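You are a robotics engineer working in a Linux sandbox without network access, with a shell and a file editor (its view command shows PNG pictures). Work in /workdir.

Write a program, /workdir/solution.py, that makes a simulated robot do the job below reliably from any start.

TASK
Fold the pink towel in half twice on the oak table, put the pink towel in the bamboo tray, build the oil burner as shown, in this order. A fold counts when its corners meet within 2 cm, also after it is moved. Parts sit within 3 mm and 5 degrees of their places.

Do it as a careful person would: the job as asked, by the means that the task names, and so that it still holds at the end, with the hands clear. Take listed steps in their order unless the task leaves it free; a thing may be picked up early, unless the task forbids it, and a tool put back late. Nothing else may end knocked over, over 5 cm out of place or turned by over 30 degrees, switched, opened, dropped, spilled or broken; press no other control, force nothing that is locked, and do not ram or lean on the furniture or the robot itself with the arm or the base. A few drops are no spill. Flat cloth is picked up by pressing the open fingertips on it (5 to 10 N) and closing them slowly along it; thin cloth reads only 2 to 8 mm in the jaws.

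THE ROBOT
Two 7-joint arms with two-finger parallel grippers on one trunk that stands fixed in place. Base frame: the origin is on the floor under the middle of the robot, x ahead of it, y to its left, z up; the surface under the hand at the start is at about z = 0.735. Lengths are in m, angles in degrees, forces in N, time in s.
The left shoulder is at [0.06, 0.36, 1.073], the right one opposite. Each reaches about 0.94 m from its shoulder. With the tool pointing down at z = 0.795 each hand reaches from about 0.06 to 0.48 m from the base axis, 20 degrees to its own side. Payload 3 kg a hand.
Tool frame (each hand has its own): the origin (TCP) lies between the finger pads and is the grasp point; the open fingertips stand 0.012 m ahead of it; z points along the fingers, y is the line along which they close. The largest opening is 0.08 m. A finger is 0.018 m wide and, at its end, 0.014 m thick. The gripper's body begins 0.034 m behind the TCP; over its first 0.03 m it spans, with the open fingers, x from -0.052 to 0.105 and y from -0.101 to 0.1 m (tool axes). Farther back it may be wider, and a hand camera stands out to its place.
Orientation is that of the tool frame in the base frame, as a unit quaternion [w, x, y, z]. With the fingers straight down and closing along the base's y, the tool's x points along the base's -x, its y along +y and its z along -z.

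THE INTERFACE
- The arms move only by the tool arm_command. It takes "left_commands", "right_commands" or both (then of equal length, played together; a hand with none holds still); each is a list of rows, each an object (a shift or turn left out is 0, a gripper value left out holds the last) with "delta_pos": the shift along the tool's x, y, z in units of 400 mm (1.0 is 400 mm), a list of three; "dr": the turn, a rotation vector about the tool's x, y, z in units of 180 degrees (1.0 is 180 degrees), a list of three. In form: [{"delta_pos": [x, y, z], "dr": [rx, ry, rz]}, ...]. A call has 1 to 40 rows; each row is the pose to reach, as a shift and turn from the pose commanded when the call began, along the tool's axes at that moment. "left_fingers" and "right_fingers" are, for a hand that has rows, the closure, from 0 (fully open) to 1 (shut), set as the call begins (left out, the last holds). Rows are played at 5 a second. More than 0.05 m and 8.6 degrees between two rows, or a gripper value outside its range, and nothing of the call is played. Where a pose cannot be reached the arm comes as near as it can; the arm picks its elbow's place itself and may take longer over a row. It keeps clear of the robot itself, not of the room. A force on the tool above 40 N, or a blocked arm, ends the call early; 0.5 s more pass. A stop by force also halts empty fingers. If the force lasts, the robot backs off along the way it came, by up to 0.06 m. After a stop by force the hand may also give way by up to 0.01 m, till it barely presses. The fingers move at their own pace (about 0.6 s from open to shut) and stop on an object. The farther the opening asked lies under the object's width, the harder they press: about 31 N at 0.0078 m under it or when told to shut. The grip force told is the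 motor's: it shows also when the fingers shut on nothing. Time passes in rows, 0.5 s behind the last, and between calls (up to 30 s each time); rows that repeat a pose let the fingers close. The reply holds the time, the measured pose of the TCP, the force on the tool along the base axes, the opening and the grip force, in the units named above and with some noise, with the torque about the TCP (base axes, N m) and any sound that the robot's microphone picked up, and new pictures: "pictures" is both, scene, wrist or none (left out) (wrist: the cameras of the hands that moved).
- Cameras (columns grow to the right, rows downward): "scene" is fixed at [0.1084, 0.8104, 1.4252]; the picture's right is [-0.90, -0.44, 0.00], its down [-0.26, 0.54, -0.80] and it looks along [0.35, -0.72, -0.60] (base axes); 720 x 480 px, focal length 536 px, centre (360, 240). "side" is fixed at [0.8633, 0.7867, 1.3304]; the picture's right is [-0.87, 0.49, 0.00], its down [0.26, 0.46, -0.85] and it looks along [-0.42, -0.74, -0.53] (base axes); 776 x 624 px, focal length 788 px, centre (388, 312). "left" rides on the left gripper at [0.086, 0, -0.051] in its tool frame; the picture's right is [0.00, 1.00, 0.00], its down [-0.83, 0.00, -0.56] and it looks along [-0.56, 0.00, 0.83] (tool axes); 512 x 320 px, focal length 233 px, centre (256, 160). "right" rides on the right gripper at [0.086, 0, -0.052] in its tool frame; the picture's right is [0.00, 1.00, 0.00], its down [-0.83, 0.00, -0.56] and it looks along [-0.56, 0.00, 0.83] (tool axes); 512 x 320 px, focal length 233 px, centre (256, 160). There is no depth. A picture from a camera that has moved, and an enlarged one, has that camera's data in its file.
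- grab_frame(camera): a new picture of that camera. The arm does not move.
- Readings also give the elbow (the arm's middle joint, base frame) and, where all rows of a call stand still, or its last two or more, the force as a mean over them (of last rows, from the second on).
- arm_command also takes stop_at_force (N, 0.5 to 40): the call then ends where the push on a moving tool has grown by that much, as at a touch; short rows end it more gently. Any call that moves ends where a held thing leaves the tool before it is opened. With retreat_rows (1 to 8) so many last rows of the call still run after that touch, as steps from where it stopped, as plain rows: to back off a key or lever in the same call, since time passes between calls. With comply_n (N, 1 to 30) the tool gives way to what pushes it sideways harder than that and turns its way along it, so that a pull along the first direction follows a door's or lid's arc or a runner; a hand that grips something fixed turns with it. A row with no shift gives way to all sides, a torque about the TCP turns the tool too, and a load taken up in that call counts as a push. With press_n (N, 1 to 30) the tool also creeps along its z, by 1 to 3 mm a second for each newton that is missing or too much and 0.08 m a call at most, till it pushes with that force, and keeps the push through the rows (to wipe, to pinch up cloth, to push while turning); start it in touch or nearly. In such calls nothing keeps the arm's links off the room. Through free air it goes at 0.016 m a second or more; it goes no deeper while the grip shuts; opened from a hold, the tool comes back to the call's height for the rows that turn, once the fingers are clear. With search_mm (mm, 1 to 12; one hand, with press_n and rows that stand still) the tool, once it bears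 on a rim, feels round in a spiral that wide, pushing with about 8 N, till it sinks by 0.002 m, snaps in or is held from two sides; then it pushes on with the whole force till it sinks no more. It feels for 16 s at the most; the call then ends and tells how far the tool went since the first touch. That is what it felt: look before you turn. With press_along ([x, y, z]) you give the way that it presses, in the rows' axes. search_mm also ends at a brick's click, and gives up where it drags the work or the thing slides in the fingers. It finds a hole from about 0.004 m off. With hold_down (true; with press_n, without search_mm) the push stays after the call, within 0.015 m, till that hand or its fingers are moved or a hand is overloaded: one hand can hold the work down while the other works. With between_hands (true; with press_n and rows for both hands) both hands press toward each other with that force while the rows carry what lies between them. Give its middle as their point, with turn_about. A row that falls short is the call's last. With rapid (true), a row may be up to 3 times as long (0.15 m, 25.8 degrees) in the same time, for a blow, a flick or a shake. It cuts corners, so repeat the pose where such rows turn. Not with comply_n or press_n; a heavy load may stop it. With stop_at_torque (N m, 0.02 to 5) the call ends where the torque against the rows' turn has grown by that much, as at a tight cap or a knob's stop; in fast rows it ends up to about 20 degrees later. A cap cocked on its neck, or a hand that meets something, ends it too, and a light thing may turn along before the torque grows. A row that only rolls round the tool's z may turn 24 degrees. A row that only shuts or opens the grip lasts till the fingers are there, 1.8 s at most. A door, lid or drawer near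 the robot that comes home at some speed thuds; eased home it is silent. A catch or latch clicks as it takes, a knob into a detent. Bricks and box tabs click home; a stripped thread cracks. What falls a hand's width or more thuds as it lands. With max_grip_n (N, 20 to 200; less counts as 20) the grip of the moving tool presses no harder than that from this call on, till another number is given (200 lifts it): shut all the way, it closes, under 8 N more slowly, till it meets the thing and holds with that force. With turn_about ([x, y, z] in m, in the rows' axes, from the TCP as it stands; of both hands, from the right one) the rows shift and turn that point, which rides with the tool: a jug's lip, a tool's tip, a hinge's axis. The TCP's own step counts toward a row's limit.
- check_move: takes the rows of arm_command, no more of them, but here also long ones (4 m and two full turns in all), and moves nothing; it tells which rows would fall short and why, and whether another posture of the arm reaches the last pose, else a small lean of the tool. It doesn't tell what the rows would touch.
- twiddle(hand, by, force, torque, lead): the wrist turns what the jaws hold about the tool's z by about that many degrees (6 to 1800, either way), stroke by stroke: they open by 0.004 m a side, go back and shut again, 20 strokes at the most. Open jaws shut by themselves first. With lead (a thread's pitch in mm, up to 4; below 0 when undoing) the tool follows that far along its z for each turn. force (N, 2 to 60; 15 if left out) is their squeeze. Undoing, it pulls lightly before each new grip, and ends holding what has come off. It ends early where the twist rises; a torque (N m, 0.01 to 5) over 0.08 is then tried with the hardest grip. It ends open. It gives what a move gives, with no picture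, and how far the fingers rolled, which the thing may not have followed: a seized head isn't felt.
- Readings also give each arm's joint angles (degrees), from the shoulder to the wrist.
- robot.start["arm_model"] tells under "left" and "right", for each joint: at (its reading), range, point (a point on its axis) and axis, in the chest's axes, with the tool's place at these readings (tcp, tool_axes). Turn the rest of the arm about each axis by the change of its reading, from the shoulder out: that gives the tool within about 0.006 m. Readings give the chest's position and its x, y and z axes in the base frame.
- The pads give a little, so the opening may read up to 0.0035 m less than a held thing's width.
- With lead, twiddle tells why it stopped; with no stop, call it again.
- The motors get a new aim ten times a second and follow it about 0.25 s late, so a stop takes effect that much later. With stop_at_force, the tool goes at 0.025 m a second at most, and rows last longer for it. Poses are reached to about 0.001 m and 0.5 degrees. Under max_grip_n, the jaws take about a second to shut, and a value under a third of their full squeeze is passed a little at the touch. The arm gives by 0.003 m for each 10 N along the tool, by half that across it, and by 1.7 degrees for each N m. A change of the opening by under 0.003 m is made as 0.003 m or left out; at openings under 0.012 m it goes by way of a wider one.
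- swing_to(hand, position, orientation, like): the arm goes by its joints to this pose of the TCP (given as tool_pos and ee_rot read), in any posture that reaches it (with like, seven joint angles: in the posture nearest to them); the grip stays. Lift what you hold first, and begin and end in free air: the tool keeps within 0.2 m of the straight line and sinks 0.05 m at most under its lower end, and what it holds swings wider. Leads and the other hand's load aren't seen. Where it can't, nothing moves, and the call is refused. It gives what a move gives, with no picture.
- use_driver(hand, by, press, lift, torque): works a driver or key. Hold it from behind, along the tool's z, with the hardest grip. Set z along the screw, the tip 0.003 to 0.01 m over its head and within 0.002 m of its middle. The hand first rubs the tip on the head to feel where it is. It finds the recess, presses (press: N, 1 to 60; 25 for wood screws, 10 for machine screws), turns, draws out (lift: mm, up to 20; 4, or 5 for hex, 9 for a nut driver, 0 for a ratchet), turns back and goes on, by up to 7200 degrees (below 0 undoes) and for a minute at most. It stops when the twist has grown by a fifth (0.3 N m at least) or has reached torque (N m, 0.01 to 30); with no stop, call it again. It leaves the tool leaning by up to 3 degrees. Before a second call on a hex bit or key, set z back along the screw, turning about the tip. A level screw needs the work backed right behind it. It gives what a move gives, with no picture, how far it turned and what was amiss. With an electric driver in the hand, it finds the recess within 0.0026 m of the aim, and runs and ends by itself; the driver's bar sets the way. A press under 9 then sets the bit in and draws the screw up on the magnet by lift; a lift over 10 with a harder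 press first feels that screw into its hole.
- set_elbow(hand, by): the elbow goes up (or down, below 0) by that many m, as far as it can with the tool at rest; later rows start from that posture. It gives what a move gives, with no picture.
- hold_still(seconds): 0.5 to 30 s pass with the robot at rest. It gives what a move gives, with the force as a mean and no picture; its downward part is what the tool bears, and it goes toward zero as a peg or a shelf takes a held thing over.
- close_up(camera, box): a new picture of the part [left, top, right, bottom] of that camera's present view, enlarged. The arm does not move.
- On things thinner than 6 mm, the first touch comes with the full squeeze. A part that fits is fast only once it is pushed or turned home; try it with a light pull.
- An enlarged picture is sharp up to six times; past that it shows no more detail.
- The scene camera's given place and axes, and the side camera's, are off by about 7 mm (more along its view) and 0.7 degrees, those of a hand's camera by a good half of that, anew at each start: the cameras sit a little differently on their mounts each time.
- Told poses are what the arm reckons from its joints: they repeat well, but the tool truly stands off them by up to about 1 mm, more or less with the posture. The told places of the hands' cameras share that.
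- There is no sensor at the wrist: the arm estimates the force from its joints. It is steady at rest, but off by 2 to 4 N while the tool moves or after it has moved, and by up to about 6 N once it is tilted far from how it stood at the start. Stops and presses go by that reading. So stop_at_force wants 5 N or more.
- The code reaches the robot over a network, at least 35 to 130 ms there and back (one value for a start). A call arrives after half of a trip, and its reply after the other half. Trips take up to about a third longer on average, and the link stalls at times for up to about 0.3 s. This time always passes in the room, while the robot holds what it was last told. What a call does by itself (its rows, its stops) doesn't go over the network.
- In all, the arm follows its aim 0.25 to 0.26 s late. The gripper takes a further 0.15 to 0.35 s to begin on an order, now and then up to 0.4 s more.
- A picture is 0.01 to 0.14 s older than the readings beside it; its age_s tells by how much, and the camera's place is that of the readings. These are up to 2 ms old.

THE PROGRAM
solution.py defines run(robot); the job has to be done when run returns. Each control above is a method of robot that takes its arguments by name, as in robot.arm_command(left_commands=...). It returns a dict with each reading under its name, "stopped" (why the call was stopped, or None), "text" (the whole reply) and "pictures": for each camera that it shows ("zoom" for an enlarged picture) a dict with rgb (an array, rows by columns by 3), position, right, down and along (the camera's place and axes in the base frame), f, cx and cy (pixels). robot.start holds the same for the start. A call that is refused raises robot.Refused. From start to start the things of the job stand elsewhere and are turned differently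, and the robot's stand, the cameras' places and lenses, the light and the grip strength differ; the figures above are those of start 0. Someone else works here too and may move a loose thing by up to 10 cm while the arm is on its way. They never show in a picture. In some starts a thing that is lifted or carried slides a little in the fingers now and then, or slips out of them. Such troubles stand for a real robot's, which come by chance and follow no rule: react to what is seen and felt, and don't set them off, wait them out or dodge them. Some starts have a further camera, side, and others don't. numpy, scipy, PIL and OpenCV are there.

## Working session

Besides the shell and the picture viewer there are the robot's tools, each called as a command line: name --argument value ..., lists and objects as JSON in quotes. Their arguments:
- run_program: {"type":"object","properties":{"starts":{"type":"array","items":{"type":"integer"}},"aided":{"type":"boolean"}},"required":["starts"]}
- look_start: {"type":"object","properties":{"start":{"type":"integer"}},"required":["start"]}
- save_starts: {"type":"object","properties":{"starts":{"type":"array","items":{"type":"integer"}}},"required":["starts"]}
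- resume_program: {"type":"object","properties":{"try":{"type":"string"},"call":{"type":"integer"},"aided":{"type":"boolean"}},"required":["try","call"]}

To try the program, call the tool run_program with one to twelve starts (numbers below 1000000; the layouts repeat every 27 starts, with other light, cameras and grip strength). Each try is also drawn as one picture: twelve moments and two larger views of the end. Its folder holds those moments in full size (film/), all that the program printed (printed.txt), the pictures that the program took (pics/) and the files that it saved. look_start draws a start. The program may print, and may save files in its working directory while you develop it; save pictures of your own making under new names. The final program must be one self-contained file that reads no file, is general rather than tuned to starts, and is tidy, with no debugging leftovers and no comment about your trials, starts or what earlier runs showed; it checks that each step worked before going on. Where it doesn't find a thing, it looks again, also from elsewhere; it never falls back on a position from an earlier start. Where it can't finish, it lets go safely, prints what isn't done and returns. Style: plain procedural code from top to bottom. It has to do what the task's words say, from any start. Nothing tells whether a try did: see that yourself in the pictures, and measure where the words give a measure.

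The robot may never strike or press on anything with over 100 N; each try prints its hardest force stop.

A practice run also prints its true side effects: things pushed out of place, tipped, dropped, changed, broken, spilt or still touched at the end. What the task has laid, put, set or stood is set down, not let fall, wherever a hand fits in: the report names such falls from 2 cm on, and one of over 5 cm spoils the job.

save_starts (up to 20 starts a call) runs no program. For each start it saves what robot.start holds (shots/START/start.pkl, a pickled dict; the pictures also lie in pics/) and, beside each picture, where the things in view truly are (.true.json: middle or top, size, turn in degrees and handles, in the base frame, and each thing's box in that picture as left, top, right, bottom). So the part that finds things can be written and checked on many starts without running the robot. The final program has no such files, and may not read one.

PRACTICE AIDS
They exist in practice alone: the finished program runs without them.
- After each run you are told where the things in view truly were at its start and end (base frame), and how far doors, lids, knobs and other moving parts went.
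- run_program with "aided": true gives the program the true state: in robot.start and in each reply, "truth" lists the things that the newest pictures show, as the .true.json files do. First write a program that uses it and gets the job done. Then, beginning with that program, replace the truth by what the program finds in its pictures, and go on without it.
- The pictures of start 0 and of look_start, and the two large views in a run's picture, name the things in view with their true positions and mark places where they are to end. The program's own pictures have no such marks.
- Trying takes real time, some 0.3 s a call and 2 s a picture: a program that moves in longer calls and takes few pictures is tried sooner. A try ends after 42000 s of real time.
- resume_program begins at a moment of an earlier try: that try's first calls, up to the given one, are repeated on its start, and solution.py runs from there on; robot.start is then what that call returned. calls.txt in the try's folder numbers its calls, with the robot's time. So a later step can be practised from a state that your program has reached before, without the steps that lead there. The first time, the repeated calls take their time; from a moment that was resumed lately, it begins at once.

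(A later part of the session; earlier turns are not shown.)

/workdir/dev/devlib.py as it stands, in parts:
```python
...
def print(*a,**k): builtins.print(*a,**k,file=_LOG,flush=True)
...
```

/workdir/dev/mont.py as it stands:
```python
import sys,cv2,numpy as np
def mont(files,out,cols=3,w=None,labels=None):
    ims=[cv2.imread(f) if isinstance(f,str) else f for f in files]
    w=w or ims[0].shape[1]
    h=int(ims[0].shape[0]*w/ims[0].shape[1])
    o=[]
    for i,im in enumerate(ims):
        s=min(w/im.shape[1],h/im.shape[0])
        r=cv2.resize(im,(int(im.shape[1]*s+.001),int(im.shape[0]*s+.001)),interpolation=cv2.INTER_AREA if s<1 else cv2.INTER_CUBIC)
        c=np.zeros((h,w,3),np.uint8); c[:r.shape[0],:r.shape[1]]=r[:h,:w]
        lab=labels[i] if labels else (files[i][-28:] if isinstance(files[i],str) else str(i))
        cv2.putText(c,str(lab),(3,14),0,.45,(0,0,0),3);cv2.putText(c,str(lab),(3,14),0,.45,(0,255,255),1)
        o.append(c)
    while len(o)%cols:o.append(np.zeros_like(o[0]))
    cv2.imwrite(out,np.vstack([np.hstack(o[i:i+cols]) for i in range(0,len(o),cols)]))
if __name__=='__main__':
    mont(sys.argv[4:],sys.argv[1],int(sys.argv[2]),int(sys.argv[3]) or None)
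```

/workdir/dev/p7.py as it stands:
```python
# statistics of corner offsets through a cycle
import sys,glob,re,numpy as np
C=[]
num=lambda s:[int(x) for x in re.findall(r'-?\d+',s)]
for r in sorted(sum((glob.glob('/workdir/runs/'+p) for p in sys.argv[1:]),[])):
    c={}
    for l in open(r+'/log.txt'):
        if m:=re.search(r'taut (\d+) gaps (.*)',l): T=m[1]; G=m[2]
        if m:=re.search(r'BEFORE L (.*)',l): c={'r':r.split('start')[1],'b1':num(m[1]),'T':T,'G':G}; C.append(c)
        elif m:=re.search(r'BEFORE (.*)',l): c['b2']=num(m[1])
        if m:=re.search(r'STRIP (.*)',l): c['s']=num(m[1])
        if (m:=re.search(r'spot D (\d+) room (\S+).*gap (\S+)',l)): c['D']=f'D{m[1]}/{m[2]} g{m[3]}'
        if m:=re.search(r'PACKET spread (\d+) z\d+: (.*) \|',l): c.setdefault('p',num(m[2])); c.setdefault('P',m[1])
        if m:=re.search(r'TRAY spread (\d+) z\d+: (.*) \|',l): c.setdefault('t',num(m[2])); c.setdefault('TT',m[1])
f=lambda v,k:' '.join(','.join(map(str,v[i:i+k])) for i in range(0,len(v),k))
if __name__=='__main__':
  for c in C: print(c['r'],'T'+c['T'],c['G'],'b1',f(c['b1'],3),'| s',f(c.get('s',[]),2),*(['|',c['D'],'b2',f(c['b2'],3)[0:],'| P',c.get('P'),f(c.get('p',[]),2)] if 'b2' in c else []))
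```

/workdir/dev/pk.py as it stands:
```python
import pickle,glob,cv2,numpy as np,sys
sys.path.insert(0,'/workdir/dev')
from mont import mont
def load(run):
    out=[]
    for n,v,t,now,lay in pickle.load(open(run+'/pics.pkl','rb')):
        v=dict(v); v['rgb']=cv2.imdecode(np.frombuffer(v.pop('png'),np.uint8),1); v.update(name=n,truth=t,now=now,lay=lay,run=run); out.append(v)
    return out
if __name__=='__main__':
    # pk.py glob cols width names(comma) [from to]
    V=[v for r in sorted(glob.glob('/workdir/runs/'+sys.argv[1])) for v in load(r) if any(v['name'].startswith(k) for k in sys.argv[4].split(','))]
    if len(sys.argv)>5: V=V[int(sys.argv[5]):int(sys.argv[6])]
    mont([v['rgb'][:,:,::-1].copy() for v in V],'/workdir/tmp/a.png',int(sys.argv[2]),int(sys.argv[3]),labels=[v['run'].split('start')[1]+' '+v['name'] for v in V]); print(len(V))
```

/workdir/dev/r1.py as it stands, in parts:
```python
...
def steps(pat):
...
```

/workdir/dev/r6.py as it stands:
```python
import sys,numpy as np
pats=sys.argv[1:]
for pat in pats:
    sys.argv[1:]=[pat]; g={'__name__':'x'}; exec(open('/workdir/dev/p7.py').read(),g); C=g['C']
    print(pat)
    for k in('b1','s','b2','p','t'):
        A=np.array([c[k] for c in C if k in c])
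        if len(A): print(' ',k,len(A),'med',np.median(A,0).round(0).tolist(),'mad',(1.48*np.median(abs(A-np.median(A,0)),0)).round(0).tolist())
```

run_program --starts '[122,127,132,108,133,120,110,113,115,118,123,128]' --aided true

```text
start 122: the program ran to its end; ended at 1258 s after 844 calls; force stops 2, the hardest at 53 N; side effects: none; picture: runs/082_start122/film.png
truly, at the start (base frame, m): pink towel middle [0.593, 0.058, 0.754], its own corners [[0.547, 0.117, 0.738], [0.511, -0.036, 0.738], [0.724, 0.027, 0.74], [0.595, 0.181, 0.751]], 32% lying open; oak table top [0.635, 0.06, 0.735], turned -90.0 degrees; bamboo tray top [0.495, -0.285, 0.74], turned -90.0 degrees; burner base middle [0.618, 0.281, 0.746], turned -89.0 degrees; unlit tealight middle [0.499, 0.272, 0.747], turned 32.0 degrees; burner chimney middle [0.517, 0.343, 0.773], turned -89.0 degrees; oil dish middle [0.338, 0.194, 0.745], turned 5.0 degrees; geranium oil bottle middle [0.365, 0.315, 0.765], turned 80.0 degrees; geranium oil bottle middle [0.386, 0.573, 0.765], turned -41.0 degrees; burner parts tray middle [0.54, 0.289, 0.739], turned -89.0 degrees; oil burner leaflet middle [0.839, 0.116, 0.868], turned -92.0 degrees; bamboo tray middle [0.495, -0.285, 0.745], turned -90.0 degrees
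truly, at the end (base frame, m): pink towel middle [0.396, -0.033, 0.747], its own corners [[0.327, -0.108, 0.756], [0.314, -0.124, 0.739], [0.313, -0.124, 0.745], [0.324, -0.123, 0.754]], 27% lying open; oak table top [0.635, 0.06, 0.735], turned -90.0 degrees; bamboo tray top [0.499, -0.276, 0.74], turned -91.0 degrees; burner base middle [0.616, 0.277, 0.746], turned -88.0 degrees; unlit tealight middle [0.494, 0.316, 0.747], turned 13.0 degrees; burner chimney middle [0.521, 0.439, 0.769], turned -87.0 degrees; oil dish middle [0.436, 0.5, 0.745], turned 145.0 degrees; geranium oil bottle middle [0.396, 0.42, 0.765], turned 81.0 degrees; geranium oil bottle middle [0.386, 0.573, 0.765], turned -41.0 degrees; day cream jar middle [0.349, -0.723, 1.077], turned -179.0 degrees; day cream jar middle [0.257, -0.725, 1.077], turned -61.0 degrees; rose toner bottle middle [0.508, -0.713, 0.832], turned 167.0 degrees; rose toner bottle middle [0.584, -0.716, 0.832], turned 142.0 degrees; hand cream tube middle [0.409, -0.707, 0.812], turned -178.0 degrees; rose toner bottle middle [0.656, -0.717, 0.832], turned 168.0 degrees; burner parts tray middle [0.537, 0.284, 0.739], turned -88.0 degrees

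start 127: the program ran to its end; ended at 1155 s after 597 calls; force stops 2, the hardest at 40 N; side effects: none; picture: runs/082_start127/film.png
truly, at the start (base frame, m): pink towel middle [0.52, -0.092, 0.754], its own corners [[0.53, -0.027, 0.738], [0.396, -0.103, 0.738], [0.601, -0.217, 0.739], [0.639, 0.008, 0.739]], 34% lying open; oak table top [0.635, -0.04, 0.735], turned -90.0 degrees; bamboo tray top [0.495, -0.385, 0.74], turned -90.0 degrees; burner base middle [0.62, 0.311, 0.746], turned -100.0 degrees; unlit tealight middle [0.347, 0.127, 0.743], turned 78.0 degrees; burner chimney middle [0.533, 0.393, 0.773], turned -100.0 degrees; oil dish middle [0.321, 0.236, 0.745], turned -32.0 degrees; geranium oil bottle middle [0.349, 0.37, 0.765], turned -32.0 degrees; geranium oil bottle middle [0.467, 0.344, 0.769], turned 41.0 degrees; burner parts tray middle [0.545, 0.335, 0.739], turned -100.0 degrees; oil burner leaflet middle [0.824, 0.012, 0.868], turned -88.0 degrees; bamboo tray middle [0.495, -0.385, 0.745], turned -90.0 degrees
truly, at the end (base frame, m): pink towel middle [0.507, -0.374, 0.752], its own corners [[0.59, -0.456, 0.749], [0.603, -0.457, 0.753], [0.584, -0.46, 0.765], [0.583, -0.456, 0.743]], 27% lying open; oak table top [0.635, -0.04, 0.735], turned -90.0 degrees; bamboo tray top [0.495, -0.385, 0.74], turned -90.0 degrees; burner base middle [0.62, 0.311, 0.746], turned -100.0 degrees; unlit tealight middle [0.375, 0.459, 0.743], turned 153.0 degrees; burner chimney middle [0.533, 0.393, 0.773], turned -100.0 degrees; oil dish middle [0.321, 0.236, 0.745], turned -32.0 degrees; geranium oil bottle middle [0.349, 0.37, 0.765], turned -32.0 degrees; geranium oil bottle middle [0.467, 0.344, 0.769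], turned 41.0 degrees; face scrub tube middle [0.564, -0.812, 1.125], turned -179.0 degrees; bamboo tray middle [0.495, -0.385, 0.745], turned -90.0 degrees; face scrub tube middle [0.647, -0.81, 1.125], turned -179.0 degrees; burner parts tray middle [0.545, 0.335, 0.739], turned -100.0 degrees; till cash key middle [0.209, 0.687, 1.074], slid to -0.0 (shut 0.0, open 0.002); face scrub tube middle [0.726, -0.81, 1.125], turned 179.0 degrees; face scrub tube middle [0.562, -0.871, 1.125], turned -178.0 degrees
truly, parts that move: till cash key slides from 0 (shut) to 2 (open) mm: -0 at the start, -0 to -0 on the way, -0 at the end

start 132: the program ran to its end; ended at 1101 s after 574 calls; force stops 4, the hardest at 43 N; side effects: none; picture: runs/082_start132/film.png
truly, at the start (base frame, m): pink towel middle [0.572, -0.109, 0.755], its own corners [[0.552, -0.04, 0.738], [0.464, -0.167, 0.738], [0.681, -0.201, 0.757], [0.612, 0.022, 0.738]], 32% lying open; oak table top [0.585, -0.09, 0.735], turned -90.0 degrees; bamboo tray top [0.445, -0.435, 0.74], turned -90.0 degrees; burner base middle [0.513, 0.245, 0.746], turned -90.0 degrees; unlit tealight middle [0.421, 0.331, 0.747], turned -151.0 degrees; burner chimney middle [0.265, 0.31, 0.769], turned 115.0 degrees; oil dish middle [0.368, 0.424, 0.745], turned 72.0 degrees; geranium oil bottle middle [0.267, 0.239, 0.765], turned -2.0 degrees; geranium oil bottle middle [0.568, 0.113, 0.765], turned 105.0 degrees; oil burner leaflet middle [0.751, -0.039, 0.868], turned -83.0 degrees; burner parts tray middle [0.435, 0.255, 0.739], turned -90.0 degrees; succulent middle [0.908, 0.45, 0.824], turned -90.0 degrees; bamboo tray middle [0.445, -0.435, 0.745], turned -90.0 degrees
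truly, at the end (base frame, m): pink towel middle [0.464, -0.427, 0.752], its own corners [[0.549, -0.502, 0.76], [0.551, -0.505, 0.743], [0.549, -0.511, 0.753], [0.559, -0.495, 0.755]], 27% lying open; oak table top [0.585, -0.09, 0.735], turned -90.0 degrees; bamboo tray top [0.445, -0.435, 0.74], turned -90.0 degrees; burner base middle [0.513, 0.245, 0.746], turned -90.0 degrees; unlit tealight middle [0.421, 0.331, 0.747], turned -151.0 degrees; burner chimney middle [0.265, 0.31, 0.769], turned 115.0 degrees; oil dish middle [0.368, 0.424, 0.745], turned 72.0 degrees; geranium oil bottle middle [0.467, 0.414, 0.765], turned 8.0 degrees; geranium oil bottle middle [0.608, 0.274, 0.765], turned 124.0 degrees; bamboo tray middle [0.445, -0.435, 0.745], turned -90.0 degrees; till cash key middle [0.159, 0.637, 1.074], slid to -0.0 (shut 0.0, open 0.002); burner parts tray middle [0.435, 0.255, 0.739], turned -90.0 degrees
truly, parts that move: till cash key slides from 0 (shut) to 2 (open) mm: -0 at the start, -0 to -0 on the way, -0 at the end

start 108: the program ran to its end; ended at 1313 s after 680 calls; force stops 11, the hardest at 50 N; side effects: none; picture: runs/082_start108/film.png
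truly, at the start (base frame, m): pink towel middle [0.484, -0.147, 0.753], its own corners [[0.47, -0.075, 0.738], [0.367, -0.191, 0.738], [0.59, -0.236, 0.739], [0.556, -0.022, 0.741]], 35% lying open; oak table top [0.585, -0.09, 0.735], turned -90.0 degrees; bamboo tray top [0.445, -0.435, 0.74], turned -90.0 degrees; burner base middle [0.614, 0.238, 0.746], turned -92.0 degrees; unlit tealight middle [0.39, 0.401, 0.743], turned -6.0 degrees; burner chimney middle [0.358, -0.028, 0.769], turned 52.0 degrees; oil dish middle [0.312, 0.264, 0.745], turned 124.0 degrees; geranium oil bottle middle [0.543, 0.287, 0.769], turned 17.0 degrees; geranium oil bottle middle [0.442, 0.479, 0.765], turned 49.0 degrees; burner parts tray middle [0.536, 0.25, 0.739], turned -92.0 degrees; oil burner leaflet middle [0.792, -0.173, 0.868], turned -92.0 degrees; bamboo tray middle [0.445, -0.435, 0.745], turned -90.0 degrees
truly, at the end (base frame, m): pink towel middle [0.475, 0.011, 0.751], its own corners [[0.558, -0.186, 0.748], [0.44, 0.043, 0.75], [0.477, -0.007, 0.789], [0.496, 0.025, 0.737]], 31% lying open; oak table top [0.585, -0.09, 0.735], turned -90.0 degrees; bamboo tray top [0.445, -0.435, 0.74], turned -90.0 degrees; burner base middle [0.614, 0.238, 0.746], turned -92.0 degrees; unlit tealight middle [0.39, 0.401, 0.743], turned -6.0 degrees; burner chimney middle [0.504, 0.411, 0.769], turned 52.0 degrees; oil dish middle [0.312, 0.264, 0.745], turned 124.0 degrees; geranium oil bottle middle [0.543, 0.287, 0.769], turned 17.0 degrees; geranium oil bottle middle [0.442, 0.479, 0.765], turned 49.0 degrees; oil burner leaflet middle [0.792, -0.173, 0.868], turned -92.0 degrees; burner parts tray middle [0.536, 0.25, 0.739], turned -92.0 degrees

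start 133: the program ran to its end; ended at 1331 s after 662 calls; force stops 6, the hardest at 55 N; side effects: none; picture: runs/082_start133/film.png
truly, at the start (base frame, m): pink towel middle [0.54, -0.001, 0.756], its own corners [[0.539, 0.067, 0.738], [0.424, -0.034, 0.738], [0.636, -0.111, 0.748], [0.597, 0.115, 0.738]], 31% lying open; oak table top [0.585, 0.01, 0.735], turned -90.0 degrees; bamboo tray top [0.445, -0.335, 0.74], turned -90.0 degrees; burner base middle [0.616, 0.345, 0.746], turned -103.0 degrees; unlit tealight middle [0.454, 0.192, 0.743], turned -19.0 degrees; burner chimney middle [0.537, 0.41, 0.773], turned -92.0 degrees; oil dish middle [0.455, 0.403, 0.749], turned -103.0 degrees; geranium oil bottle middle [0.334, 0.38, 0.765], turned 162.0 degrees; geranium oil bottle middle [0.352, 0.451, 0.765], turned 169.0 degrees; burner parts tray middle [0.543, 0.373, 0.739], turned -103.0 degrees; oil burner leaflet middle [0.732, -0.106, 0.868], turned -84.0 degrees; bamboo tray middle [0.445, -0.335, 0.745], turned -90.0 degrees
truly, at the end (base frame, m): pink towel middle [0.485, 0.0, 0.74], its own corners [[0.338, 0.182, 0.738], [0.393, -0.207, 0.738], [0.54, -0.193, 0.748], [0.484, 0.195, 0.744]], 71% lying open; oak table top [0.585, 0.01, 0.735], turned -90.0 degrees; bamboo tray top [0.445, -0.335, 0.74], turned -90.0 degrees; burner base middle [0.616, 0.345, 0.746], turned -103.0 degrees; unlit tealight middle [0.485, 0.31, 0.747], turned 81.0 degrees; burner chimney middle [0.537, 0.41, 0.773], turned -92.0 degrees; oil dish middle [0.455, 0.403, 0.749], turned -103.0 degrees; geranium oil bottle middle [0.334, 0.38, 0.765], turned 162.0 degrees; geranium oil bottle middle [0.352, 0.451, 0.765], turned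 169.0 degrees; oil burner leaflet middle [0.732, -0.106, 0.868], turned -84.0 degrees; burner parts tray middle [0.543, 0.373, 0.739], turned -103.0 degrees

start 120: the program ran to its end; ended at 1104 s after 585 calls; force stops 0; side effects: none; picture: runs/082_start120/film.png
truly, at the start (base frame, m): pink towel middle [0.645, -0.095, 0.754], its own corners [[0.635, -0.026, 0.738], [0.527, -0.135, 0.738], [0.746, -0.19, 0.74], [0.712, 0.035, 0.74]], 35% lying open; oak table top [0.735, -0.04, 0.735], turned -90.0 degrees; bamboo tray top [0.595, -0.385, 0.74], turned -90.0 degrees; burner base middle [0.69, 0.205, 0.746], turned -97.0 degrees; unlit tealight middle [0.692, 0.462, 0.743], turned 35.0 degrees; burner chimney middle [0.598, 0.282, 0.773], turned -97.0 degrees; oil dish middle [0.483, 0.424, 0.745], turned -68.0 degrees; geranium oil bottle middle [0.424, 0.231, 0.765], turned 85.0 degrees; geranium oil bottle middle [0.608, 0.22, 0.769], turned -83.0 degrees; bamboo tray middle [0.595, -0.385, 0.745], turned -90.0 degrees; burner parts tray middle [0.613, 0.225, 0.739], turned -97.0 degrees; oil burner leaflet middle [0.884, -0.159, 0.868], turned -93.0 degrees
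truly, at the end (base frame, m): pink towel middle [0.603, -0.384, 0.752], its own corners [[0.707, -0.445, 0.76], [0.696, -0.45, 0.751], [0.697, -0.449, 0.745], [0.688, -0.456, 0.765]], 27% lying open; oak table top [0.735, -0.04, 0.735], turned -90.0 degrees; bamboo tray top [0.597, -0.388, 0.74], turned -89.0 degrees; burner base middle [0.688, 0.202, 0.746], turned -95.0 degrees; unlit tealight middle [0.692, 0.462, 0.743], turned 35.0 degrees; burner chimney middle [0.596, 0.384, 0.769], turned -98.0 degrees; oil dish middle [0.483, 0.424, 0.745], turned -68.0 degrees; geranium oil bottle middle [0.557, 0.483, 0.765], turned 84.0 degrees; geranium oil bottle middle [0.697, 0.363, 0.765], turned -82.0 degrees; day cream jar middle [0.449, -0.822, 1.077], turned -179.0 degrees; bamboo tray middle [0.597, -0.388, 0.745], turned -89.0 degrees; face scrub tube middle [0.664, -0.812, 1.125], turned -179.0 degrees; day cream jar middle [0.357, -0.824, 1.077], turned -61.0 degrees; face scrub tube middle [0.576, -0.873, 1.125], turned 178.0 degrees; face scrub tube middle [0.747, -0.81, 1.125], turned -179.0 degrees; face scrub tube middle [0.662, -0.871, 1.125], turned -178.0 degrees

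start 110: the program ran to its end; ended at 1166 s after 563 calls; force stops 5, the hardest at 48 N; side effects: none; picture: runs/082_start110/film.png
truly, at the start (base frame, m): pink towel middle [0.55, -0.074, 0.754], its own corners [[0.551, -0.006, 0.738], [0.428, -0.101, 0.738], [0.634, -0.185, 0.74], [0.641, 0.035, 0.741]], 34% lying open; oak table top [0.685, -0.09, 0.735], turned -90.0 degrees; bamboo tray top [0.545, -0.435, 0.74], turned -90.0 degrees; burner base middle [0.613, 0.245, 0.746], turned -90.0 degrees; unlit tealight middle [0.49, 0.094, 0.743], turned -142.0 degrees; burner chimney middle [0.748, 0.223, 0.769], turned -14.0 degrees; oil dish middle [0.482, 0.295, 0.749], turned 95.0 degrees; geranium oil bottle middle [0.432, 0.41, 0.765], turned -139.0 degrees; geranium oil bottle middle [0.462, 0.034, 0.765], turned 160.0 degrees; burner parts tray middle [0.535, 0.255, 0.739], turned -90.0 degrees; oil burner leaflet middle [0.824, -0.043, 0.868], turned -93.0 degrees; bamboo tray middle [0.545, -0.435, 0.745], turned -90.0 degrees
truly, at the end (base frame, m): pink towel middle [0.556, -0.423, 0.751], its own corners [[0.639, -0.503, 0.743], [0.629, -0.506, 0.77], [0.65, -0.504, 0.756], [0.643, -0.504, 0.749]], 26% lying open; oak table top [0.685, -0.09, 0.735], turned -90.0 degrees; bamboo tray top [0.545, -0.435, 0.74], turned -90.0 degrees; burner base middle [0.613, 0.245, 0.746], turned -90.0 degrees; unlit tealight middle [0.488, 0.192, 0.747], turned -2.0 degrees; burner chimney middle [0.748, 0.223, 0.769], turned -14.0 degrees; oil dish middle [0.482, 0.295, 0.749], turned 95.0 degrees; geranium oil bottle middle [0.432, 0.41, 0.765], turned -139.0 degrees; geranium oil bottle middle [0.528, 0.392, 0.765],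 turned 160.0 degrees; bamboo tray middle [0.545, -0.435, 0.745], turned -90.0 degrees; burner parts tray middle [0.535, 0.255, 0.739], turned -90.0 degrees

start 113: the program ran to its end; ended at 1259 s after 634 calls; force stops 4, the hardest at 57 N; side effects: none; picture: runs/082_start113/film.png
truly, at the start (base frame, m): pink towel middle [0.576, -0.082, 0.755], its own corners [[0.574, -0.012, 0.738], [0.458, -0.119, 0.738], [0.675, -0.184, 0.74], [0.64, 0.035, 0.738]], 32% lying open; oak table top [0.685, -0.09, 0.735], turned -90.0 degrees; bamboo tray top [0.545, -0.435, 0.74], turned -90.0 degrees; burner base middle [0.663, 0.135, 0.746], turned -102.0 degrees; unlit tealight middle [0.378, 0.168, 0.743], turned -67.0 degrees; burner chimney middle [0.425, 0.45, 0.769], turned -5.0 degrees; oil dish middle [0.643, 0.396, 0.745], turned 69.0 degrees; geranium oil bottle middle [0.588, 0.144, 0.769], turned 2.0 degrees; geranium oil bottle middle [0.46, 0.334, 0.765], turned -103.0 degrees; burner parts tray middle [0.589, 0.161, 0.739], turned -102.0 degrees; bamboo tray middle [0.545, -0.435, 0.745], turned -90.0 degrees; oil burner leaflet middle [0.888, 0.007, 0.868], turned -91.0 degrees
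truly, at the end (base frame, m): pink towel middle [0.554, -0.423, 0.752], its own corners [[0.626, -0.506, 0.771], [0.633, -0.503, 0.743], [0.635, -0.508, 0.756], [0.64, -0.508, 0.766]], 26% lying open; oak table top [0.685, -0.09, 0.735], turned -90.0 degrees; bamboo tray top [0.545, -0.435, 0.74], turned -90.0 degrees; burner base middle [0.663, 0.132, 0.746], turned -99.0 degrees; unlit tealight middle [0.378, 0.168, 0.743], turned -67.0 degrees; burner chimney middle [0.425, 0.45, 0.769], turned -5.0 degrees; oil dish middle [0.643, 0.396, 0.745], turned 69.0 degrees; geranium oil bottle middle [0.645, 0.289, 0.765], turned 2.0 degrees; geranium oil bottle middle [0.46, 0.334, 0.765], turned -103.0 degrees; till cash key middle [0.259, 0.637, 1.074], slid to -0.0 (shut 0.0, open 0.002); bamboo tray middle [0.545, -0.435, 0.745], turned -90.0 degrees; face scrub tube middle [0.697, -0.86, 1.125], turned -179.0 degrees
truly, parts that move: till cash key slides from 0 (shut) to 2 (open) mm: -0 at the start, -0 to -0 on the way, -0 at the end

start 115: the program ran to its end; ended at 1158 s after 595 calls; force stops 6, the hardest at 60 N; side effects: none; picture: runs/082_start115/film.png
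truly, at the start (base frame, m): pink towel middle [0.561, -0.03, 0.755], its own corners [[0.569, 0.04, 0.738], [0.432, -0.037, 0.738], [0.628, -0.151, 0.741], [0.672, 0.077, 0.739]], 34% lying open; oak table top [0.585, 0.01, 0.735], turned -90.0 degrees; bamboo tray top [0.445, -0.335, 0.74], turned -90.0 degrees; burner base middle [0.513, 0.345, 0.746], turned -90.0 degrees; unlit tealight middle [0.448, 0.543, 0.743], turned -36.0 degrees; burner chimney middle [0.33, 0.068, 0.769], turned -31.0 degrees; oil dish middle [0.329, 0.402, 0.749], turned -25.0 degrees; geranium oil bottle middle [0.341, 0.538, 0.765], turned -137.0 degrees; geranium oil bottle middle [0.261, 0.362, 0.765], turned -3.0 degrees; burner parts tray middle [0.435, 0.355, 0.739], turned -90.0 degrees; bamboo tray middle [0.445, -0.335, 0.745], turned -90.0 degrees; oil burner leaflet middle [0.778, 0.142, 0.868], turned -87.0 degrees
truly, at the end (base frame, m): pink towel middle [0.458, -0.32, 0.753], its own corners [[0.534, -0.408, 0.762], [0.532, -0.398, 0.743], [0.541, -0.402, 0.749], [0.549, -0.408, 0.754]], 27% lying open; oak table top [0.585, 0.01, 0.735], turned -90.0 degrees; bamboo tray top [0.445, -0.336, 0.74], turned -90.0 degrees; burner base middle [0.513, 0.345, 0.746], turned -90.0 degrees; unlit tealight middle [0.448, 0.543, 0.743], turned -36.0 degrees; burner chimney middle [0.625, 0.372, 0.769], turned -30.0 degrees; oil dish middle [0.329, 0.402, 0.749], turned -25.0 degrees; geranium oil bottle middle [0.341, 0.538, 0.765], turned -137.0 degrees; geranium oil bottle middle [0.261, 0.362, 0.765], turned -3.0 degrees; burner parts tray middle [0.435, 0.355, 0.739], turned -90.0 degrees; bamboo tray middle [0.445, -0.336, 0.745], turned -90.0 degrees; rose toner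 bottle middle [0.535, -0.765, 0.832], turned 142.0 degrees; rose toner bottle middle [0.458, -0.763, 0.832], turned 167.0 degrees; rose toner bottle middle [0.606, -0.767, 0.832], turned 168.0 degrees; rose toner bottle middle [0.679, -0.763, 0.832], turned -171.0 degrees; hand cream tube middle [0.359, -0.757, 0.812], turned -178.0 degrees
truly, parts that move: till cash key slides from 0 (shut) to 2 (open) mm: -0 at the start, -0 to -0 on the way, -0 at the end

start 118: the program ran to its end; ended at 1307 s after 636 calls; force stops 7, the hardest at 55 N; side effects: gt towel is still touched; picture: runs/082_start118/film.png
truly, at the start (base frame, m): pink towel middle [0.553, -0.009, 0.754], its own corners [[0.543, 0.056, 0.738], [0.433, -0.047, 0.738], [0.654, -0.102, 0.739], [0.617, 0.11, 0.739]], 34% lying open; oak table top [0.685, 0.01, 0.735], turned -90.0 degrees; bamboo tray top [0.545, -0.335, 0.74], turned -90.0 degrees; burner base middle [0.582, 0.377, 0.746], turned -124.0 degrees; unlit tealight middle [0.657, 0.183, 0.743], turned -113.0 degrees; burner chimney middle [0.493, 0.531, 0.769], turned -52.0 degrees; oil dish middle [0.514, 0.128, 0.745], turned 178.0 degrees; geranium oil bottle middle [0.359, 0.279, 0.765], turned 31.0 degrees; geranium oil bottle middle [0.428, 0.43, 0.769], turned 120.0 degrees; burner parts tray middle [0.535, 0.355, 0.739], turned -90.0 degrees; bamboo tray middle [0.545, -0.335, 0.745], turned -90.0 degrees; oil burner leaflet middle [0.833, 0.065, 0.868], turned -97.0 degrees
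truly, at the end (base frame, m): pink towel middle [0.482, 0.078, 0.757], its own corners [[0.443, -0.15, 0.738], [0.547, 0.202, 0.738], [0.46, 0.249, 0.857], [0.486, 0.109, 0.738]], 36% lying open; oak table top [0.685, 0.01, 0.735], turned -90.0 degrees; bamboo tray top [0.545, -0.335, 0.74], turned -90.0 degrees; burner base middle [0.582, 0.377, 0.746], turned -124.0 degrees; unlit tealight middle [0.706, 0.273, 0.743], turned -94.0 degrees; burner chimney middle [0.493, 0.531, 0.769], turned -52.0 degrees; oil dish middle [0.747, 0.352, 0.745], turned -114.0 degrees; geranium oil bottle middle [0.607, 0.532, 0.765], turned 31.0 degrees; geranium oil bottle middle [0.428, 0.43, 0.769], turned 120.0 degrees; burner parts tray middle [0.535, 0.355, 0.739], turned -90.0 degrees; bamboo tray middle [0.545, -0.335, 0.745], turned -90.0 degrees; oil burner leaflet middle [0.833, 0.065, 0.868], turned -97.0 degrees

start 123: the program ran to its end; ended at 1360 s after 631 calls; force stops 1, the hardest at 42 N; side effects: gt towel is still touched; picture: runs/082_start123/film.png
truly, at the start (base frame, m): pink towel middle [0.628, -0.097, 0.754], its own corners [[0.618, -0.024, 0.738], [0.508, -0.133, 0.738], [0.723, -0.196, 0.739], [0.734, 0.018, 0.739]], 34% lying open; oak table top [0.735, -0.04, 0.735], turned -90.0 degrees; bamboo tray top [0.595, -0.385, 0.74], turned -90.0 degrees; burner base middle [0.719, 0.21, 0.746], turned -115.0 degrees; unlit tealight middle [0.65, 0.241, 0.747], turned -100.0 degrees; burner chimney middle [0.478, 0.502, 0.769], turned 103.0 degrees; oil dish middle [0.51, 0.043, 0.745], turned -36.0 degrees; geranium oil bottle middle [0.438, 0.323, 0.765], turned 140.0 degrees; geranium oil bottle middle [0.672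, 0.51, 0.765], turned -151.0 degrees; bamboo tray middle [0.595, -0.385, 0.745], turned -90.0 degrees; burner parts tray middle [0.653, 0.252, 0.739], turned -115.0 degrees; till cash key middle [0.309, 0.687, 1.074], slid to -0.0 (shut 0.0, open 0.002)
truly, at the end (base frame, m): pink towel middle [0.535, 0.039, 0.758], its own corners [[0.616, -0.165, 0.75], [0.472, 0.09, 0.755], [0.514, 0.198, 0.85], [0.475, 0.042, 0.738]], 37% lying open; oak table top [0.735, -0.04, 0.735], turned -90.0 degrees; bamboo tray top [0.595, -0.385, 0.74], turned -90.0 degrees; burner base middle [0.719, 0.21, 0.746], turned -115.0 degrees; unlit tealight middle [0.65, 0.241, 0.747], turned -100.0 degrees; burner chimney middle [0.478, 0.502, 0.769], turned 103.0 degrees; oil dish middle [0.558, 0.24, 0.749], turned -55.0 degrees; geranium oil bottle middle [0.438, 0.323, 0.765], turned 140.0 degrees; geranium oil bottle middle [0.672, 0.51, 0.765], turned -151.0 degrees; burner parts tray middle [0.653, 0.252, 0.739], turned -115.0 degrees; bamboo tray middle [0.595, -0.385, 0.745], turned -90.0 degrees; oil burner leaflet middle [0.946, -0.043, 0.868], turned -88.0 degrees
truly, parts that move: till cash key slides from 0 (shut) to 2 (open) mm: -0 at the start, -0 to -0 on the way, -0 at the end

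start 128: the program ran to its end; ended at 1303 s after 625 calls; force stops 4, the hardest at 50 N; side effects: gt towel is still touched; picture: runs/082_start128/film.png
truly, at the start (base frame, m): pink towel middle [0.635, -0.101, 0.755], its own corners [[0.605, -0.029, 0.738], [0.527, -0.165, 0.738], [0.751, -0.173, 0.739], [0.705, 0.039, 0.739]], 35% lying open; oak table top [0.685, -0.09, 0.735], turned -90.0 degrees; bamboo tray top [0.545, -0.435, 0.74], turned -90.0 degrees; burner base middle [0.664, 0.292, 0.746], turned -79.0 degrees; unlit tealight middle [0.384, 0.362, 0.743], turned -60.0 degrees; burner chimney middle [0.503, 0.219, 0.773], turned -155.0 degrees; oil dish middle [0.546, 0.065, 0.745], turned -70.0 degrees; geranium oil bottle middle [0.536, 0.478, 0.765], turned 102.0 degrees; geranium oil bottle middle [0.385, 0.227, 0.765], turned 17.0 degrees; burner parts tray middle [0.586, 0.287, 0.739], turned -79.0 degrees; oil burner leaflet middle [0.864, -0.154, 0.868], turned -74.0 degrees
truly, at the end (base frame, m): pink towel middle [0.461, -0.213, 0.755], its own corners [[0.478, -0.425, 0.818], [0.586, -0.123, 0.738], [0.414, -0.061, 0.738], [0.499, -0.158, 0.771]], 46% lying open; oak table top [0.685, -0.09, 0.735], turned -90.0 degrees; bamboo tray top [0.545, -0.435, 0.74], turned -90.0 degrees; burner base middle [0.664, 0.292, 0.746], turned -79.0 degrees; unlit tealight middle [0.384, 0.362, 0.743], turned -60.0 degrees; burner chimney middle [0.448, 0.43, 0.769], turned -156.0 degrees; oil dish middle [0.528, 0.211, 0.749], turned -131.0 degrees; geranium oil bottle middle [0.536, 0.478, 0.765], turned 102.0 degrees; geranium oil bottle middle [0.487, 0.31, 0.769], turned 17.0 degrees; bamboo tray middle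 [0.545, -0.435, 0.745], turned -90.0 degrees; oil burner leaflet middle [0.864, -0.154, 0.868], turned -74.0 degrees; burner parts tray middle [0.586, 0.288, 0.739], turned -79.0 degrees
truly, parts that move: till cash drawer slides from 0 (shut) to 300 (open) mm: 0 at the start, 0 to 0 on the way, 0 at the end
```

```bash
cd /workdir; python3 dev/tt.py '082*' 2600 | sed -E 's/<[^>]*> //g; s/@[0-9]+ BEF [^@]*//; s/ z[0-9]+:/:/' | tr '\n' ' ' | sed 's/==/\n==/g; s/NOTE //g; s/  */ /g'
```

```text
== 082_start108 @38 S.35 BB259 T304 @67 S.67 BB359 b8.1 T307 @100 S.68 PQ395 !F40@118 T347 @142 STR L 2,-11 R -2,-6 [413,152 .95] e7.4 D60/14 @164 PAC 25: -1,-5 9,-23 2,-9 [213,158 .94] est22 !F40@172 b8.5 @183 TRA 25: -1,-5 8,-24 -2,-12 [207,160 .92] est23 NO @189 S.25 1r(36) g1.9 g6.7 d0/3 1l(2) b6.7 T478 d0/0 1r(4) T481 1l(3) T349 @280 S.76 PP401 !F40@298 T365 @330 STR L 5,-19 R 0,-6 [421,151 .95] e7.0 D60/14 @354 PAC 19: -1,-6 13,-8 12,8 [211,158 .93] est26 NO @358 S.27 1r(27) g3.7 d0/-22 1l(2) T478 1l(1) T339 @412 S.76 PP401 !F40@432 T367 @463 STR L -1,-17 R -2,-5 [416,151 .95] e7.0 D59/14 @488 PAC 22: -2,-4 5,-21 2,-8 [213,155 .93] est17 !F40@502 b8.1 @513 TRA 23: -5,-5 -11,-20 -12,-2 [215,160 .90] est18 OK @521 S.26 1r(29) g3.0 !slip@533 d0/-17 @541 S.27 1r(100) !slip@550 g7.0 d55/67 1l(27) b8.1 T334 d28/101 1r(2) d0/2 1l(2) b7.8 T480 d0/3 1l(2) !F40@628 T481 d0/14 1r(4) 1r(3) !F40@661 T480 d5/15 cap END t 1313.0 calls 680 
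== 082_start110 @51 S.34 BB254 T302 @80 S.87 BB373 T322 @113 S.67 PP398 T356 @159 STR L -1,-18 R -12,0 [402,156 .96] e7.6 D61/14 @180 PAC 11: -11,-1 -2,-1 -7,8 [201,158 .97] est11 !F40@189 b7.8 @199 TRA 11: -5,-6 -3,-3 -6,5 [203,164 .92] est15 OK @203 S.25 1r(27) g3.9 !slip@212 d0/-17 @220 S.26 1r(94) g6.2 d17/61 1l(4) T445 d0/46 1l(0) d0/8 1r(7) T480 d0/5 1r(2) !F40@314 T480 d0/10 1l(3) b7.3 T367 d0/8 @357 S.34 1l(58) g3.9 d24/64 1r(1) d0/-1 1l(2) T479 d0/9 1r(1) T394 d149/-2 1l(39) T480 1l(2) b8.4 T354 @478 S.86 PP400 !F40@496 T367 @521 STR L 3,-7 R -4,3 [410,152 .96] e8.7 D60/14 @542 PAC 16: -3,2 8,-9 1,5 [210,159 .93] est18 !F40@551 b8.1 @560 TRA 21: -1,-4 -1,-11 -3,10 [216,158 .92] est43 NO END t 1166.0 calls 563 
== 082_start113 @36 S.32 BB252 T312 @65 S.82 PB391 T368 @100 S.0 PP402 !F40@119 T356 @146 STR L 6,-10 R -1,-2 [423,154 .94] e8.3 D54/14 @170 PAC 17: -3,-2 11,-11 2,-0 [211,158 .94] est23 b8.3 @187 TRA 15: -2,-1 0,-11 -2,4 [211,158 .93] est16 OK @191 S.26 1r(21) g3.6 d40/-22 1l(1) T479 1r(73) 1r(1) T479 d0/4 1l(1) T480 d0/-7 1r(3) T479 1l(1) T349 @321 S.8 PP402 !F40@340 T371 @369 STR L 2,-9 R -0,-7 [423,154 .94] !slip@378 D55/14 e7.6 @390 PAC 11: -0,-7 4,-7 2,4 [207,153 .96] est12 !F40@399 b8.9 @409 TRA 19: 6,-13 4,-14 0,5 [212,158 .92] est25 NO @413 S.26 1r(22) g5.0 d96/111 1l(136) b7.9 T392 d3/71 1r(61) b7.6 d141/66 1l(1) T418 d0/1 1r(1) T480 1l(1) T352 @533 S.85 PP399 T357 @583 STR L 24,-30 R 1,-6 [420,155 .94] e13.9 D45/2 @609 PAC 14: -0,-5 14,-4 6,2 [211,155 .94] est15 b7.6 @631 TRA 14: -5,-2 -5,-7 -3,7 [212,160 .90] est42 NO END t 1259.2 calls 634 
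== 082_start115 @41 S.34 -B271 1r(113) g6.8 d84/118 1l(1) T368 d0/-22 1r(1) T481 1l(1) T350 @114 S.83 PP399 !F40@131 T372 @162 STR L 6,-10 R -21,6 [413,160 .91] NO @164 S.51 1r(83) g4.6 d54/71 1l(34) b8.2 T329 d0/53 1r(2) d0/23 1l(3) T481 1l(1) T358 @256 S.81 PP400 !F40@274 T370 @306 STR L 1,-11 R -26,7 [409,161 .91] NO @309 S.5 1r(81) g0.9 g3.0 !slip@327 d0/-22 @334 S.49 1r(158) g0.0 g4.0 d186/132 1l(3) T393 d0/3 1r(6) T480 d0/-5 1l(2) T480 d0/1 1r(8) T480 1l(1) T358 @462 S.82 PP400 T365 @510 STR L -0,-14 R 6,-4 [414,155 .95] e7.4 D60/14 @537 PAC 19: 4,-6 6,-18 4,-6 [212,158 .95] est18 !F40@549 b7.2 @559 PAC 19: -2,-5 1,-19 -4,-5 [206,159 .94] est18 !F40@572 b8.9 @584 TRA 20: -4,-9 -10,-17 -10,-2 [215,161 .93] est17 OK Ur END t 1157.6 calls 595 
== 082_start118 !slip@51 @75 S.34 BB257 b7.2 T300 @105 S.86 PB396 T361 @140 S.88 PP403 !F40@160 T357 @192 STR L 0,-15 R -1,-6 [417,153 .95] D61/14 @215 PAC 191: -2,3 12,2 -27,189 [270,189 .72] NO @217 S.32 1r(107) g4.1 d4/70 1l(4) T444 d0/11 1r(2) T374 d0/-1 1l(3) T479 1l(2) T349 @319 S.75 PP405 !F40@338 T363 @365 STR L 4,-14 R -1,-2 [414,156 .95] e7.5 D59/14 @388 PAC 16: 0,-1 11,-12 3,1 [214,159 .93] est19 !F40@397 b8.4 @407 TRA 18: -1,-5 1,-10 -4,7 [209,162 .93] est42 NO @411 S.26 1r(29) g4.3 d0/-9 1l(2) T479 d0/-8 1r(3) T479 d0/-13 1l(6) T479 d0/17 1r(5) !F40@506 T480 @523 S.57 1r(3) d0/10 1l(4) T371 d0/-2 1r(2) !F40@563 T480 1l(76) T402 d2/48 1r(127) b8.4 T388 d176/66 1l(3) T451 d0/10 cap END t 1306.5 calls 636 
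== 082_start120 @58 S.35 B-266 1l(2) d0/-8 1r(2) T480 1l(2) T356 @112 S.82 PP400 T369 @155 STR L 4,-8 R -1,2 [418,158 .93] D44/2 @177 PAC 20: -5,1 8,-8 13,11 [207,154 .92] est23 @192 PAC 15: -5,3 4,-9 9,4 [204,155 .93] est19 b8.4 @210 TRA 17: 2,-3 0,-9 -1,8 [207,166 .91] est20 OK @214 S.26 1r(20) g3.4 d0/-22 1l(4) T480 1r(0) T350 @268 S.81 QP398 e0.0 m3.2 T350 @331 STR L 3,-9 R -0,-4 [421,155 .93] e10.7 D56/14 @355 PAC 10: -0,-4 4,-6 1,4 [206,155 .96] est33 NO @361 S.27 1r(43) g4.2 d65/17 1l(3) T480 d33/21 1l(4) T479 d0/15 1r(5) T352 d60/27 1l(1) T480 1l(1) T350 @482 S.85 PP402 !slip@491 e0.0 m2.7 e2.5 T381 @543 STR L 2,-2 R 0,1 [421,154 .95] e10.7 D45/14 @565 PAC 15: -1,0 3,-9 -2,5 [209,156 .95] est20 b7.6 @582 TRA 22: -1,1 4,-10 -7,9 [213,161 .92] est25 NO END t 1103.8 calls 585 
== 082_start122 !slip@36 @90 S.32 --250 1r(78) g6.2 d200/219 1l(0) T299 d0/3 1r(4) T480 d0/13 1l(3) T480 1r(2) T353 @226 S.8 -P395 1r(4) d0/0 1l(2) T480 1r(2) b6.5 T353 @309 S.81 PP395 !LIM@318 e7.3 !LIM@332 m82.6 !LIM@333 m5.2 !LIM@335 m19.5 !LIM@336 m6.6 !LIM@337 m6.8 !LIM@338 m6.5 !LIM@339 m6.6 !LIM@340 m6.7 !LIM@341 m6.7 !LIM@342 m6.7 !LIM@343 m6.8 !LIM@344 m5.9 !LIM@345 m6.4 Ul @364 S.82 PP392 T369 @425 STR L -3,-9 R 1,-4 [418,154 .93] e8.6 D59/14 @471 PAC 13: 1,-2 -2,-11 -1,2 [208,154 .94] est16 !F40@482 b8.3 @494 TRA 18: -4,-2 -1,-16 -2,2 [212,157 .92] est25 NO @505 S.26 1r(23) g4.4 d66/108 m2.3 1l(146) d34/68 1r(2) @577 S.26 1r(68) b6.5 d31/83 1l(2) d7/99 1r(4) b7.3 T479 1l(2) T349 @668 S.7 P-403 1l(5) d0/7 1r(3) T479 1r(2) T352 @752 S.84 PP394 !LIM@760 T364 @809 STR L 6,-8 R -1,-1 [416,157 .92] e11.2 D77/12 @841 PAC 21: -1,-0 10,1 12,17 [206,154 .94] est26 NO END t 1257.5 calls 844 
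== 082_start123 @36 S.34 BB257 T306 @65 S.9 BB370 b0.0 T340 @117 S.65 PP397 1r(2) T450 d10/-14 1r(2) T375 d0/-9 1l(0) T479 1l(3) T346 @230 S.81 PP399 !F40@249 T371 @278 STR L 0,-14 R 2,-5 [416,154 .95] e7.3 D60/14 @300 PAC 15: 1,-5 8,-13 5,-2 [211,157 .95] est16 b8.8 @319 TRA 13: -10,-7 -9,-8 -8,5 [208,163 .92] est16 OK @323 S.26 1r(18) g4.4 d52/96 m3.1 1l(144) b6.8 d4/75 1r(32) d56/53 1l(1) T418 d0/21 1r(1) T478 1l(2) T346 @439 S.92 PP401 e2.5 !slip@461 d0/-16 1r(2) T480 d0/10 1l(10) T480 d0/2 1r(2) T480 d0/13 1l(6) T481 @569 S.58 1l(17) d99/94 1r(1) T334 d0/6 1l(3) T479 d32/29 cap END t 1359.9 calls 631 
== 082_start127 @36 S.34 BB257 T280 d0/-22 1r(3) T479 d0/-22 1r(5) T479 d0/-8 1l(3) T478 d0/11 1r(4) T480 1l(1) T343 @179 S.75 PP398 e0.0 m2.6 !F40@213 T365 @240 STR L 1,-14 R 3,-3 [415,155 .95] e7.2 D59/14 @263 PAC 19: 1,-5 10,-16 4,-2 [212,158 .94] est18 !F40@273 b8.7 @281 TRA 15: -3,-4 1,-13 2,2 [211,158 .92] est16 OK @286 S.26 1r(34) g0.8 g3.8 d0/-22 1l(2) b6.8 T479 d0/-5 1r(4) T480 1l(2) T348 @375 S.84 PP401 T370 @425 STR L -3,-12 R -4,1 [416,156 .93] NO @427 S.52 1l(87) g4.2 d0/62 1r(74) b6.8 T403 d71/60 1l(4) T459 1r(1) T358 @501 S.8 PP402 T363 @545 STR L 3,-8 R -1,0 [411,152 .97] e10.6 D60/14 @570 PAC 17: -2,3 7,-12 1,3 [213,157 .92] est12 b8.4 @593 TRA 20: 0,-7 -1,-20 -4,-1 [213,161 .92] est19 OK END t 1154.7 calls 597 
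== 082_start128 @58 S.35 --260 1l(57) d102/187 1r(2) T352 Ul d145/7 1l(3) b0.0 T480 d148/9 1l(89) b7.6 T438 1r(45) b9.2 T398 d145/56 1l(3) b6.7 T478 d146/55 1l(2) T479 d0/7 @221 S.45 1l(55) b9.0 d116/134 1r(1) T278 d152/140 1l(48) T392 d0/56 1r(4) T479 d0/66 1r(3) T478 1l(1) T356 @353 S.79 PP400 !F40@371 T355 @396 STR L 3,-13 R -2,-3 [413,154 .95] e8.1 D60/14 @419 PAC 20: -3,-4 6,-19 -1,-5 [213,159 .94] est18 !F40@428 b7.8 @438 TRA 29: -1,-7 12,-26 -3,-9 [212,160 .94] est68 NO @442 S.27 1r(34) g5.6 d147/11 1l(34) b8.1 T425 1r(0) T296 d147/6 1l(31) T479 d146/10 1l(57) b8.1 T440 d20/91 1r(21) b8.7 d172/127 1l(2) T411 d0/11 @591 S.34 1l(128) d5/82 1r(6) b7.6 d146/23 cap END t 1303.1 calls 625 
== 082_start132 @47 S.32 BB265 b0.0 @80 S.34 1r(5) b0.0 d154/-1 1l(104) T357 d30/53 1r(1) T396 d0/-5 1l(1) T320 d0/-22 1r(3) T479 d0/-14 1l(1) T480 d0/-20 1r(1) T479 d0/-15 @255 S.54 1l(34) g4.3 d115/103 1r(4) T401 d83/-1 1l(5) T480 1l(1) T362 @335 S.66 PP399 !F40@353 T363 @379 STR L 10,-8 R -22,1 [412,159 .91] NO @381 S.51 1l(76) g4.6 d0/68 1r(2) T455 1r(0) T285 d101/-22 1l(7) T480 1l(0) T340 @474 S.76 PP399 !F40@493 T369 @523 STR L 2,-8 R -4,-2 [409,153 .96] e10.1 D60/14 @547 PAC 12: -4,-1 7,-1 0,9 [204,158 .95] est13 !F40@556 b9.1 @568 TRA 19: -6,2 10,-8 3,2 [206,160 .94] est22 NO END t 1100.5 calls 574 
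== 082_start133 @40 S.31 --247 1r(107) g7.4 d90/123 1l(4) !F40@61 T358 d0/15 1r(3) T480 d0/6 1l(3) T480 d0/13 1r(6) T479 1l(1) T352 @161 S.77 PQ398 T344 @209 STR L 2,-17 R 7,-11 [421,154 .94] e8.3 D60/14 @232 PAC 17: 5,-15 12,-12 3,-5 [208,155 .96] est15 b8.8 @252 TRA 17: 4,-11 5,-10 -7,2 [209,159 .95] est19 OK @258 S.27 1r(40) g6.7 d70/116 1l(106) b7.8 T367 d17/73 1r(1) d0/15 1l(2) T479 1r(1) T352 @358 S.76 PP398 T373 @407 STR L -7,-6 R -4,-1 [411,154 .94] e11.8 D60/14 @432 PAC 11: -4,-1 -1,-6 4,4 [204,153 .95] est12 !F40@443 b7.8 @457 TRA 16: -2,-4 -9,-6 -5,9 [209,159 .92] est13 OK @465 S.27 1r(31) g5.3 !slip@477 d0/-17 @485 S.27 1r(76) g4.3 d44/55 1l(33) b8.0 T330 d54/110 1r(4) b8.0 T438 d0/15 1l(40) T480 d0/41 1r(3) T480 1l(2) T350 @608 S.71 PP397 e0.0 m2.6 !LIM@634 !slip@636 e0.0 !LIM@639 m18.1 !F40@647 !LIM@648 e0.0 Ul cap END t 1330.7 calls 662 
```

```bash
cd /workdir; python3 dev/r6.py '080*' '082*'; python3 - <<'E'
import sys; sys.path.insert(0,'dev')
from r1 import steps
import glob,re
S=steps('082*'); print(len(S), sum(s['out'].startswith(' ..') or s['out'].startswith(' S') for s in S))
print(' | '.join(f"{s['run'][-3:]}@{s['call']} {s['hand']} {s['sc']} {s['te']}" for s in S if s['out'].startswith((' ..',' S'))))
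from pk import load
print(sum(v['name']=='tips' for r in glob.glob('runs/082*') for v in load(r)))
E
```

```text
080*
  b1 17 med [23.0, -18.0, 28.0, 19.0, -10.0, 36.0] mad [3.0, 7.0, 10.0, 3.0, 3.0, 3.0]
  s 17 med [1.0, -15.0, 1.0, -6.0] mad [3.0, 3.0, 3.0, 3.0]
  b2 16 med [1.0, -6.0, 12.0, 13.0, 36.0, 62.0, 22.0, 69.0, 39.0, 60.0, 41.0] mad [2.0, 2.0, 2.0, 5.0, 9.0, 5.0, 9.0, 5.0, 11.0, 4.0, 3.0]
  p 16 med [1.0, -5.0, 9.0, -10.0, 5.0, -2.0] mad [1.0, 2.0, 4.0, 5.0, 1.0, 9.0]
  t 13 med [2.0, -8.0, -2.0, -13.0, -3.0, 1.0] mad [3.0, 3.0, 6.0, 4.0, 3.0, 6.0]
082*
  b1 27 med [24.0, -12.0, 30.0, 18.0, -7.0, 38.0] mad [1.0, 6.0, 12.0, 3.0, 3.0, 3.0]
  s 27 med [2.0, -11.0, -1.0, -2.0] mad [3.0, 4.0, 3.0, 4.0]
  b2 23 med [-1.0, -2.0, 12.0, 12.0, 33.0, 61.0, 19.0, 67.0, 37.0, 59.0, 39.0] mad [1.0, 4.0, 3.0, 6.0, 18.0, 4.0, 9.0, 6.0, 7.0, 4.0, 3.0]
  p 23 med [-1.0, -2.0, 8.0, -9.0, 2.0, 3.0] mad [3.0, 4.0, 4.0, 4.0, 3.0, 7.0]
  t 19 med [-2.0, -5.0, 0.0, -11.0, -3.0, 4.0] mad [3.0, 3.0, 6.0, 4.0, 3.0, 4.0]
74 43
108@229 r 0.31,0.30 0,1 | 108@608 l 0.23,0.17 78,1 | 108@632 r 0.86,0.07 1,1 | 110@247 l 0.14,0.12 0,1 | 110@291 r 0.02,0.00 156,3 | 110@318 l 0.05,0.64 1,3 | 110@403 r 0.77,0.06 3,2 | 113@243 l 0.03,0.61 2,6 | 113@268 r 0.74,0.05 1,2 | 113@478 r 0.05,0.05 130,3 | 115@387 l 0.41,0.15 31,3 | 115@411 r 0.78,0.10 1,2 | 118@244 r 0.00,0.19 0,95 | 118@438 r 0.00,0.00 167,1 | 118@462 l 0.19,0.19 2,75 | 118@486 r 0.05,0.65 1,23 | 118@510 l 0.08,0.66 1,1 | 120@386 l 0.92,0.04 18,2 | 120@410 r 0.84,0.19 1,1 | 122@156 l 0.05,0.59 3,3 | 122@181 r 0.07,0.82 37,4 | 122@261 r 0.05,0.56 3,3 | 122@709 r 0.04,0.57 4,4 | 123@153 r 0.06,0.08 129,68 | 123@387 r 0.40,0.08 20,2 | 123@480 l 0.05,0.58 2,26 | 123@506 r 0.15,0.38 27,30 | 123@530 l 0.20,0.88 40,36 | 123@556 r 0.09,0.80 16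,19 | 127@74 r 0.85,0.12 47,1 | 127@99 l 0.70,0.05 27,1 | 127@125 r 0.78,0.09 1,0 | 127@324 r 0.81,0.05 1,2 | 128@116 l 0.07,0.62 2,3 | 128@181 l 0.07,0.63 3,4 | 128@296 r 0.84,0.07 1,2 | 128@510 l 0.00,0.16 2,157 | 128@535 r 0.48,0.18 2,6 | 132@188 l 0.57,0.25 91,2 | 132@217 r 0.15,0.20 107,3 | 133@85 l 0.57,0.04 27,2 | 133@109 r 0.76,0.10 3,2 | 133@556 r 0.81,0.09 2,25
75
```

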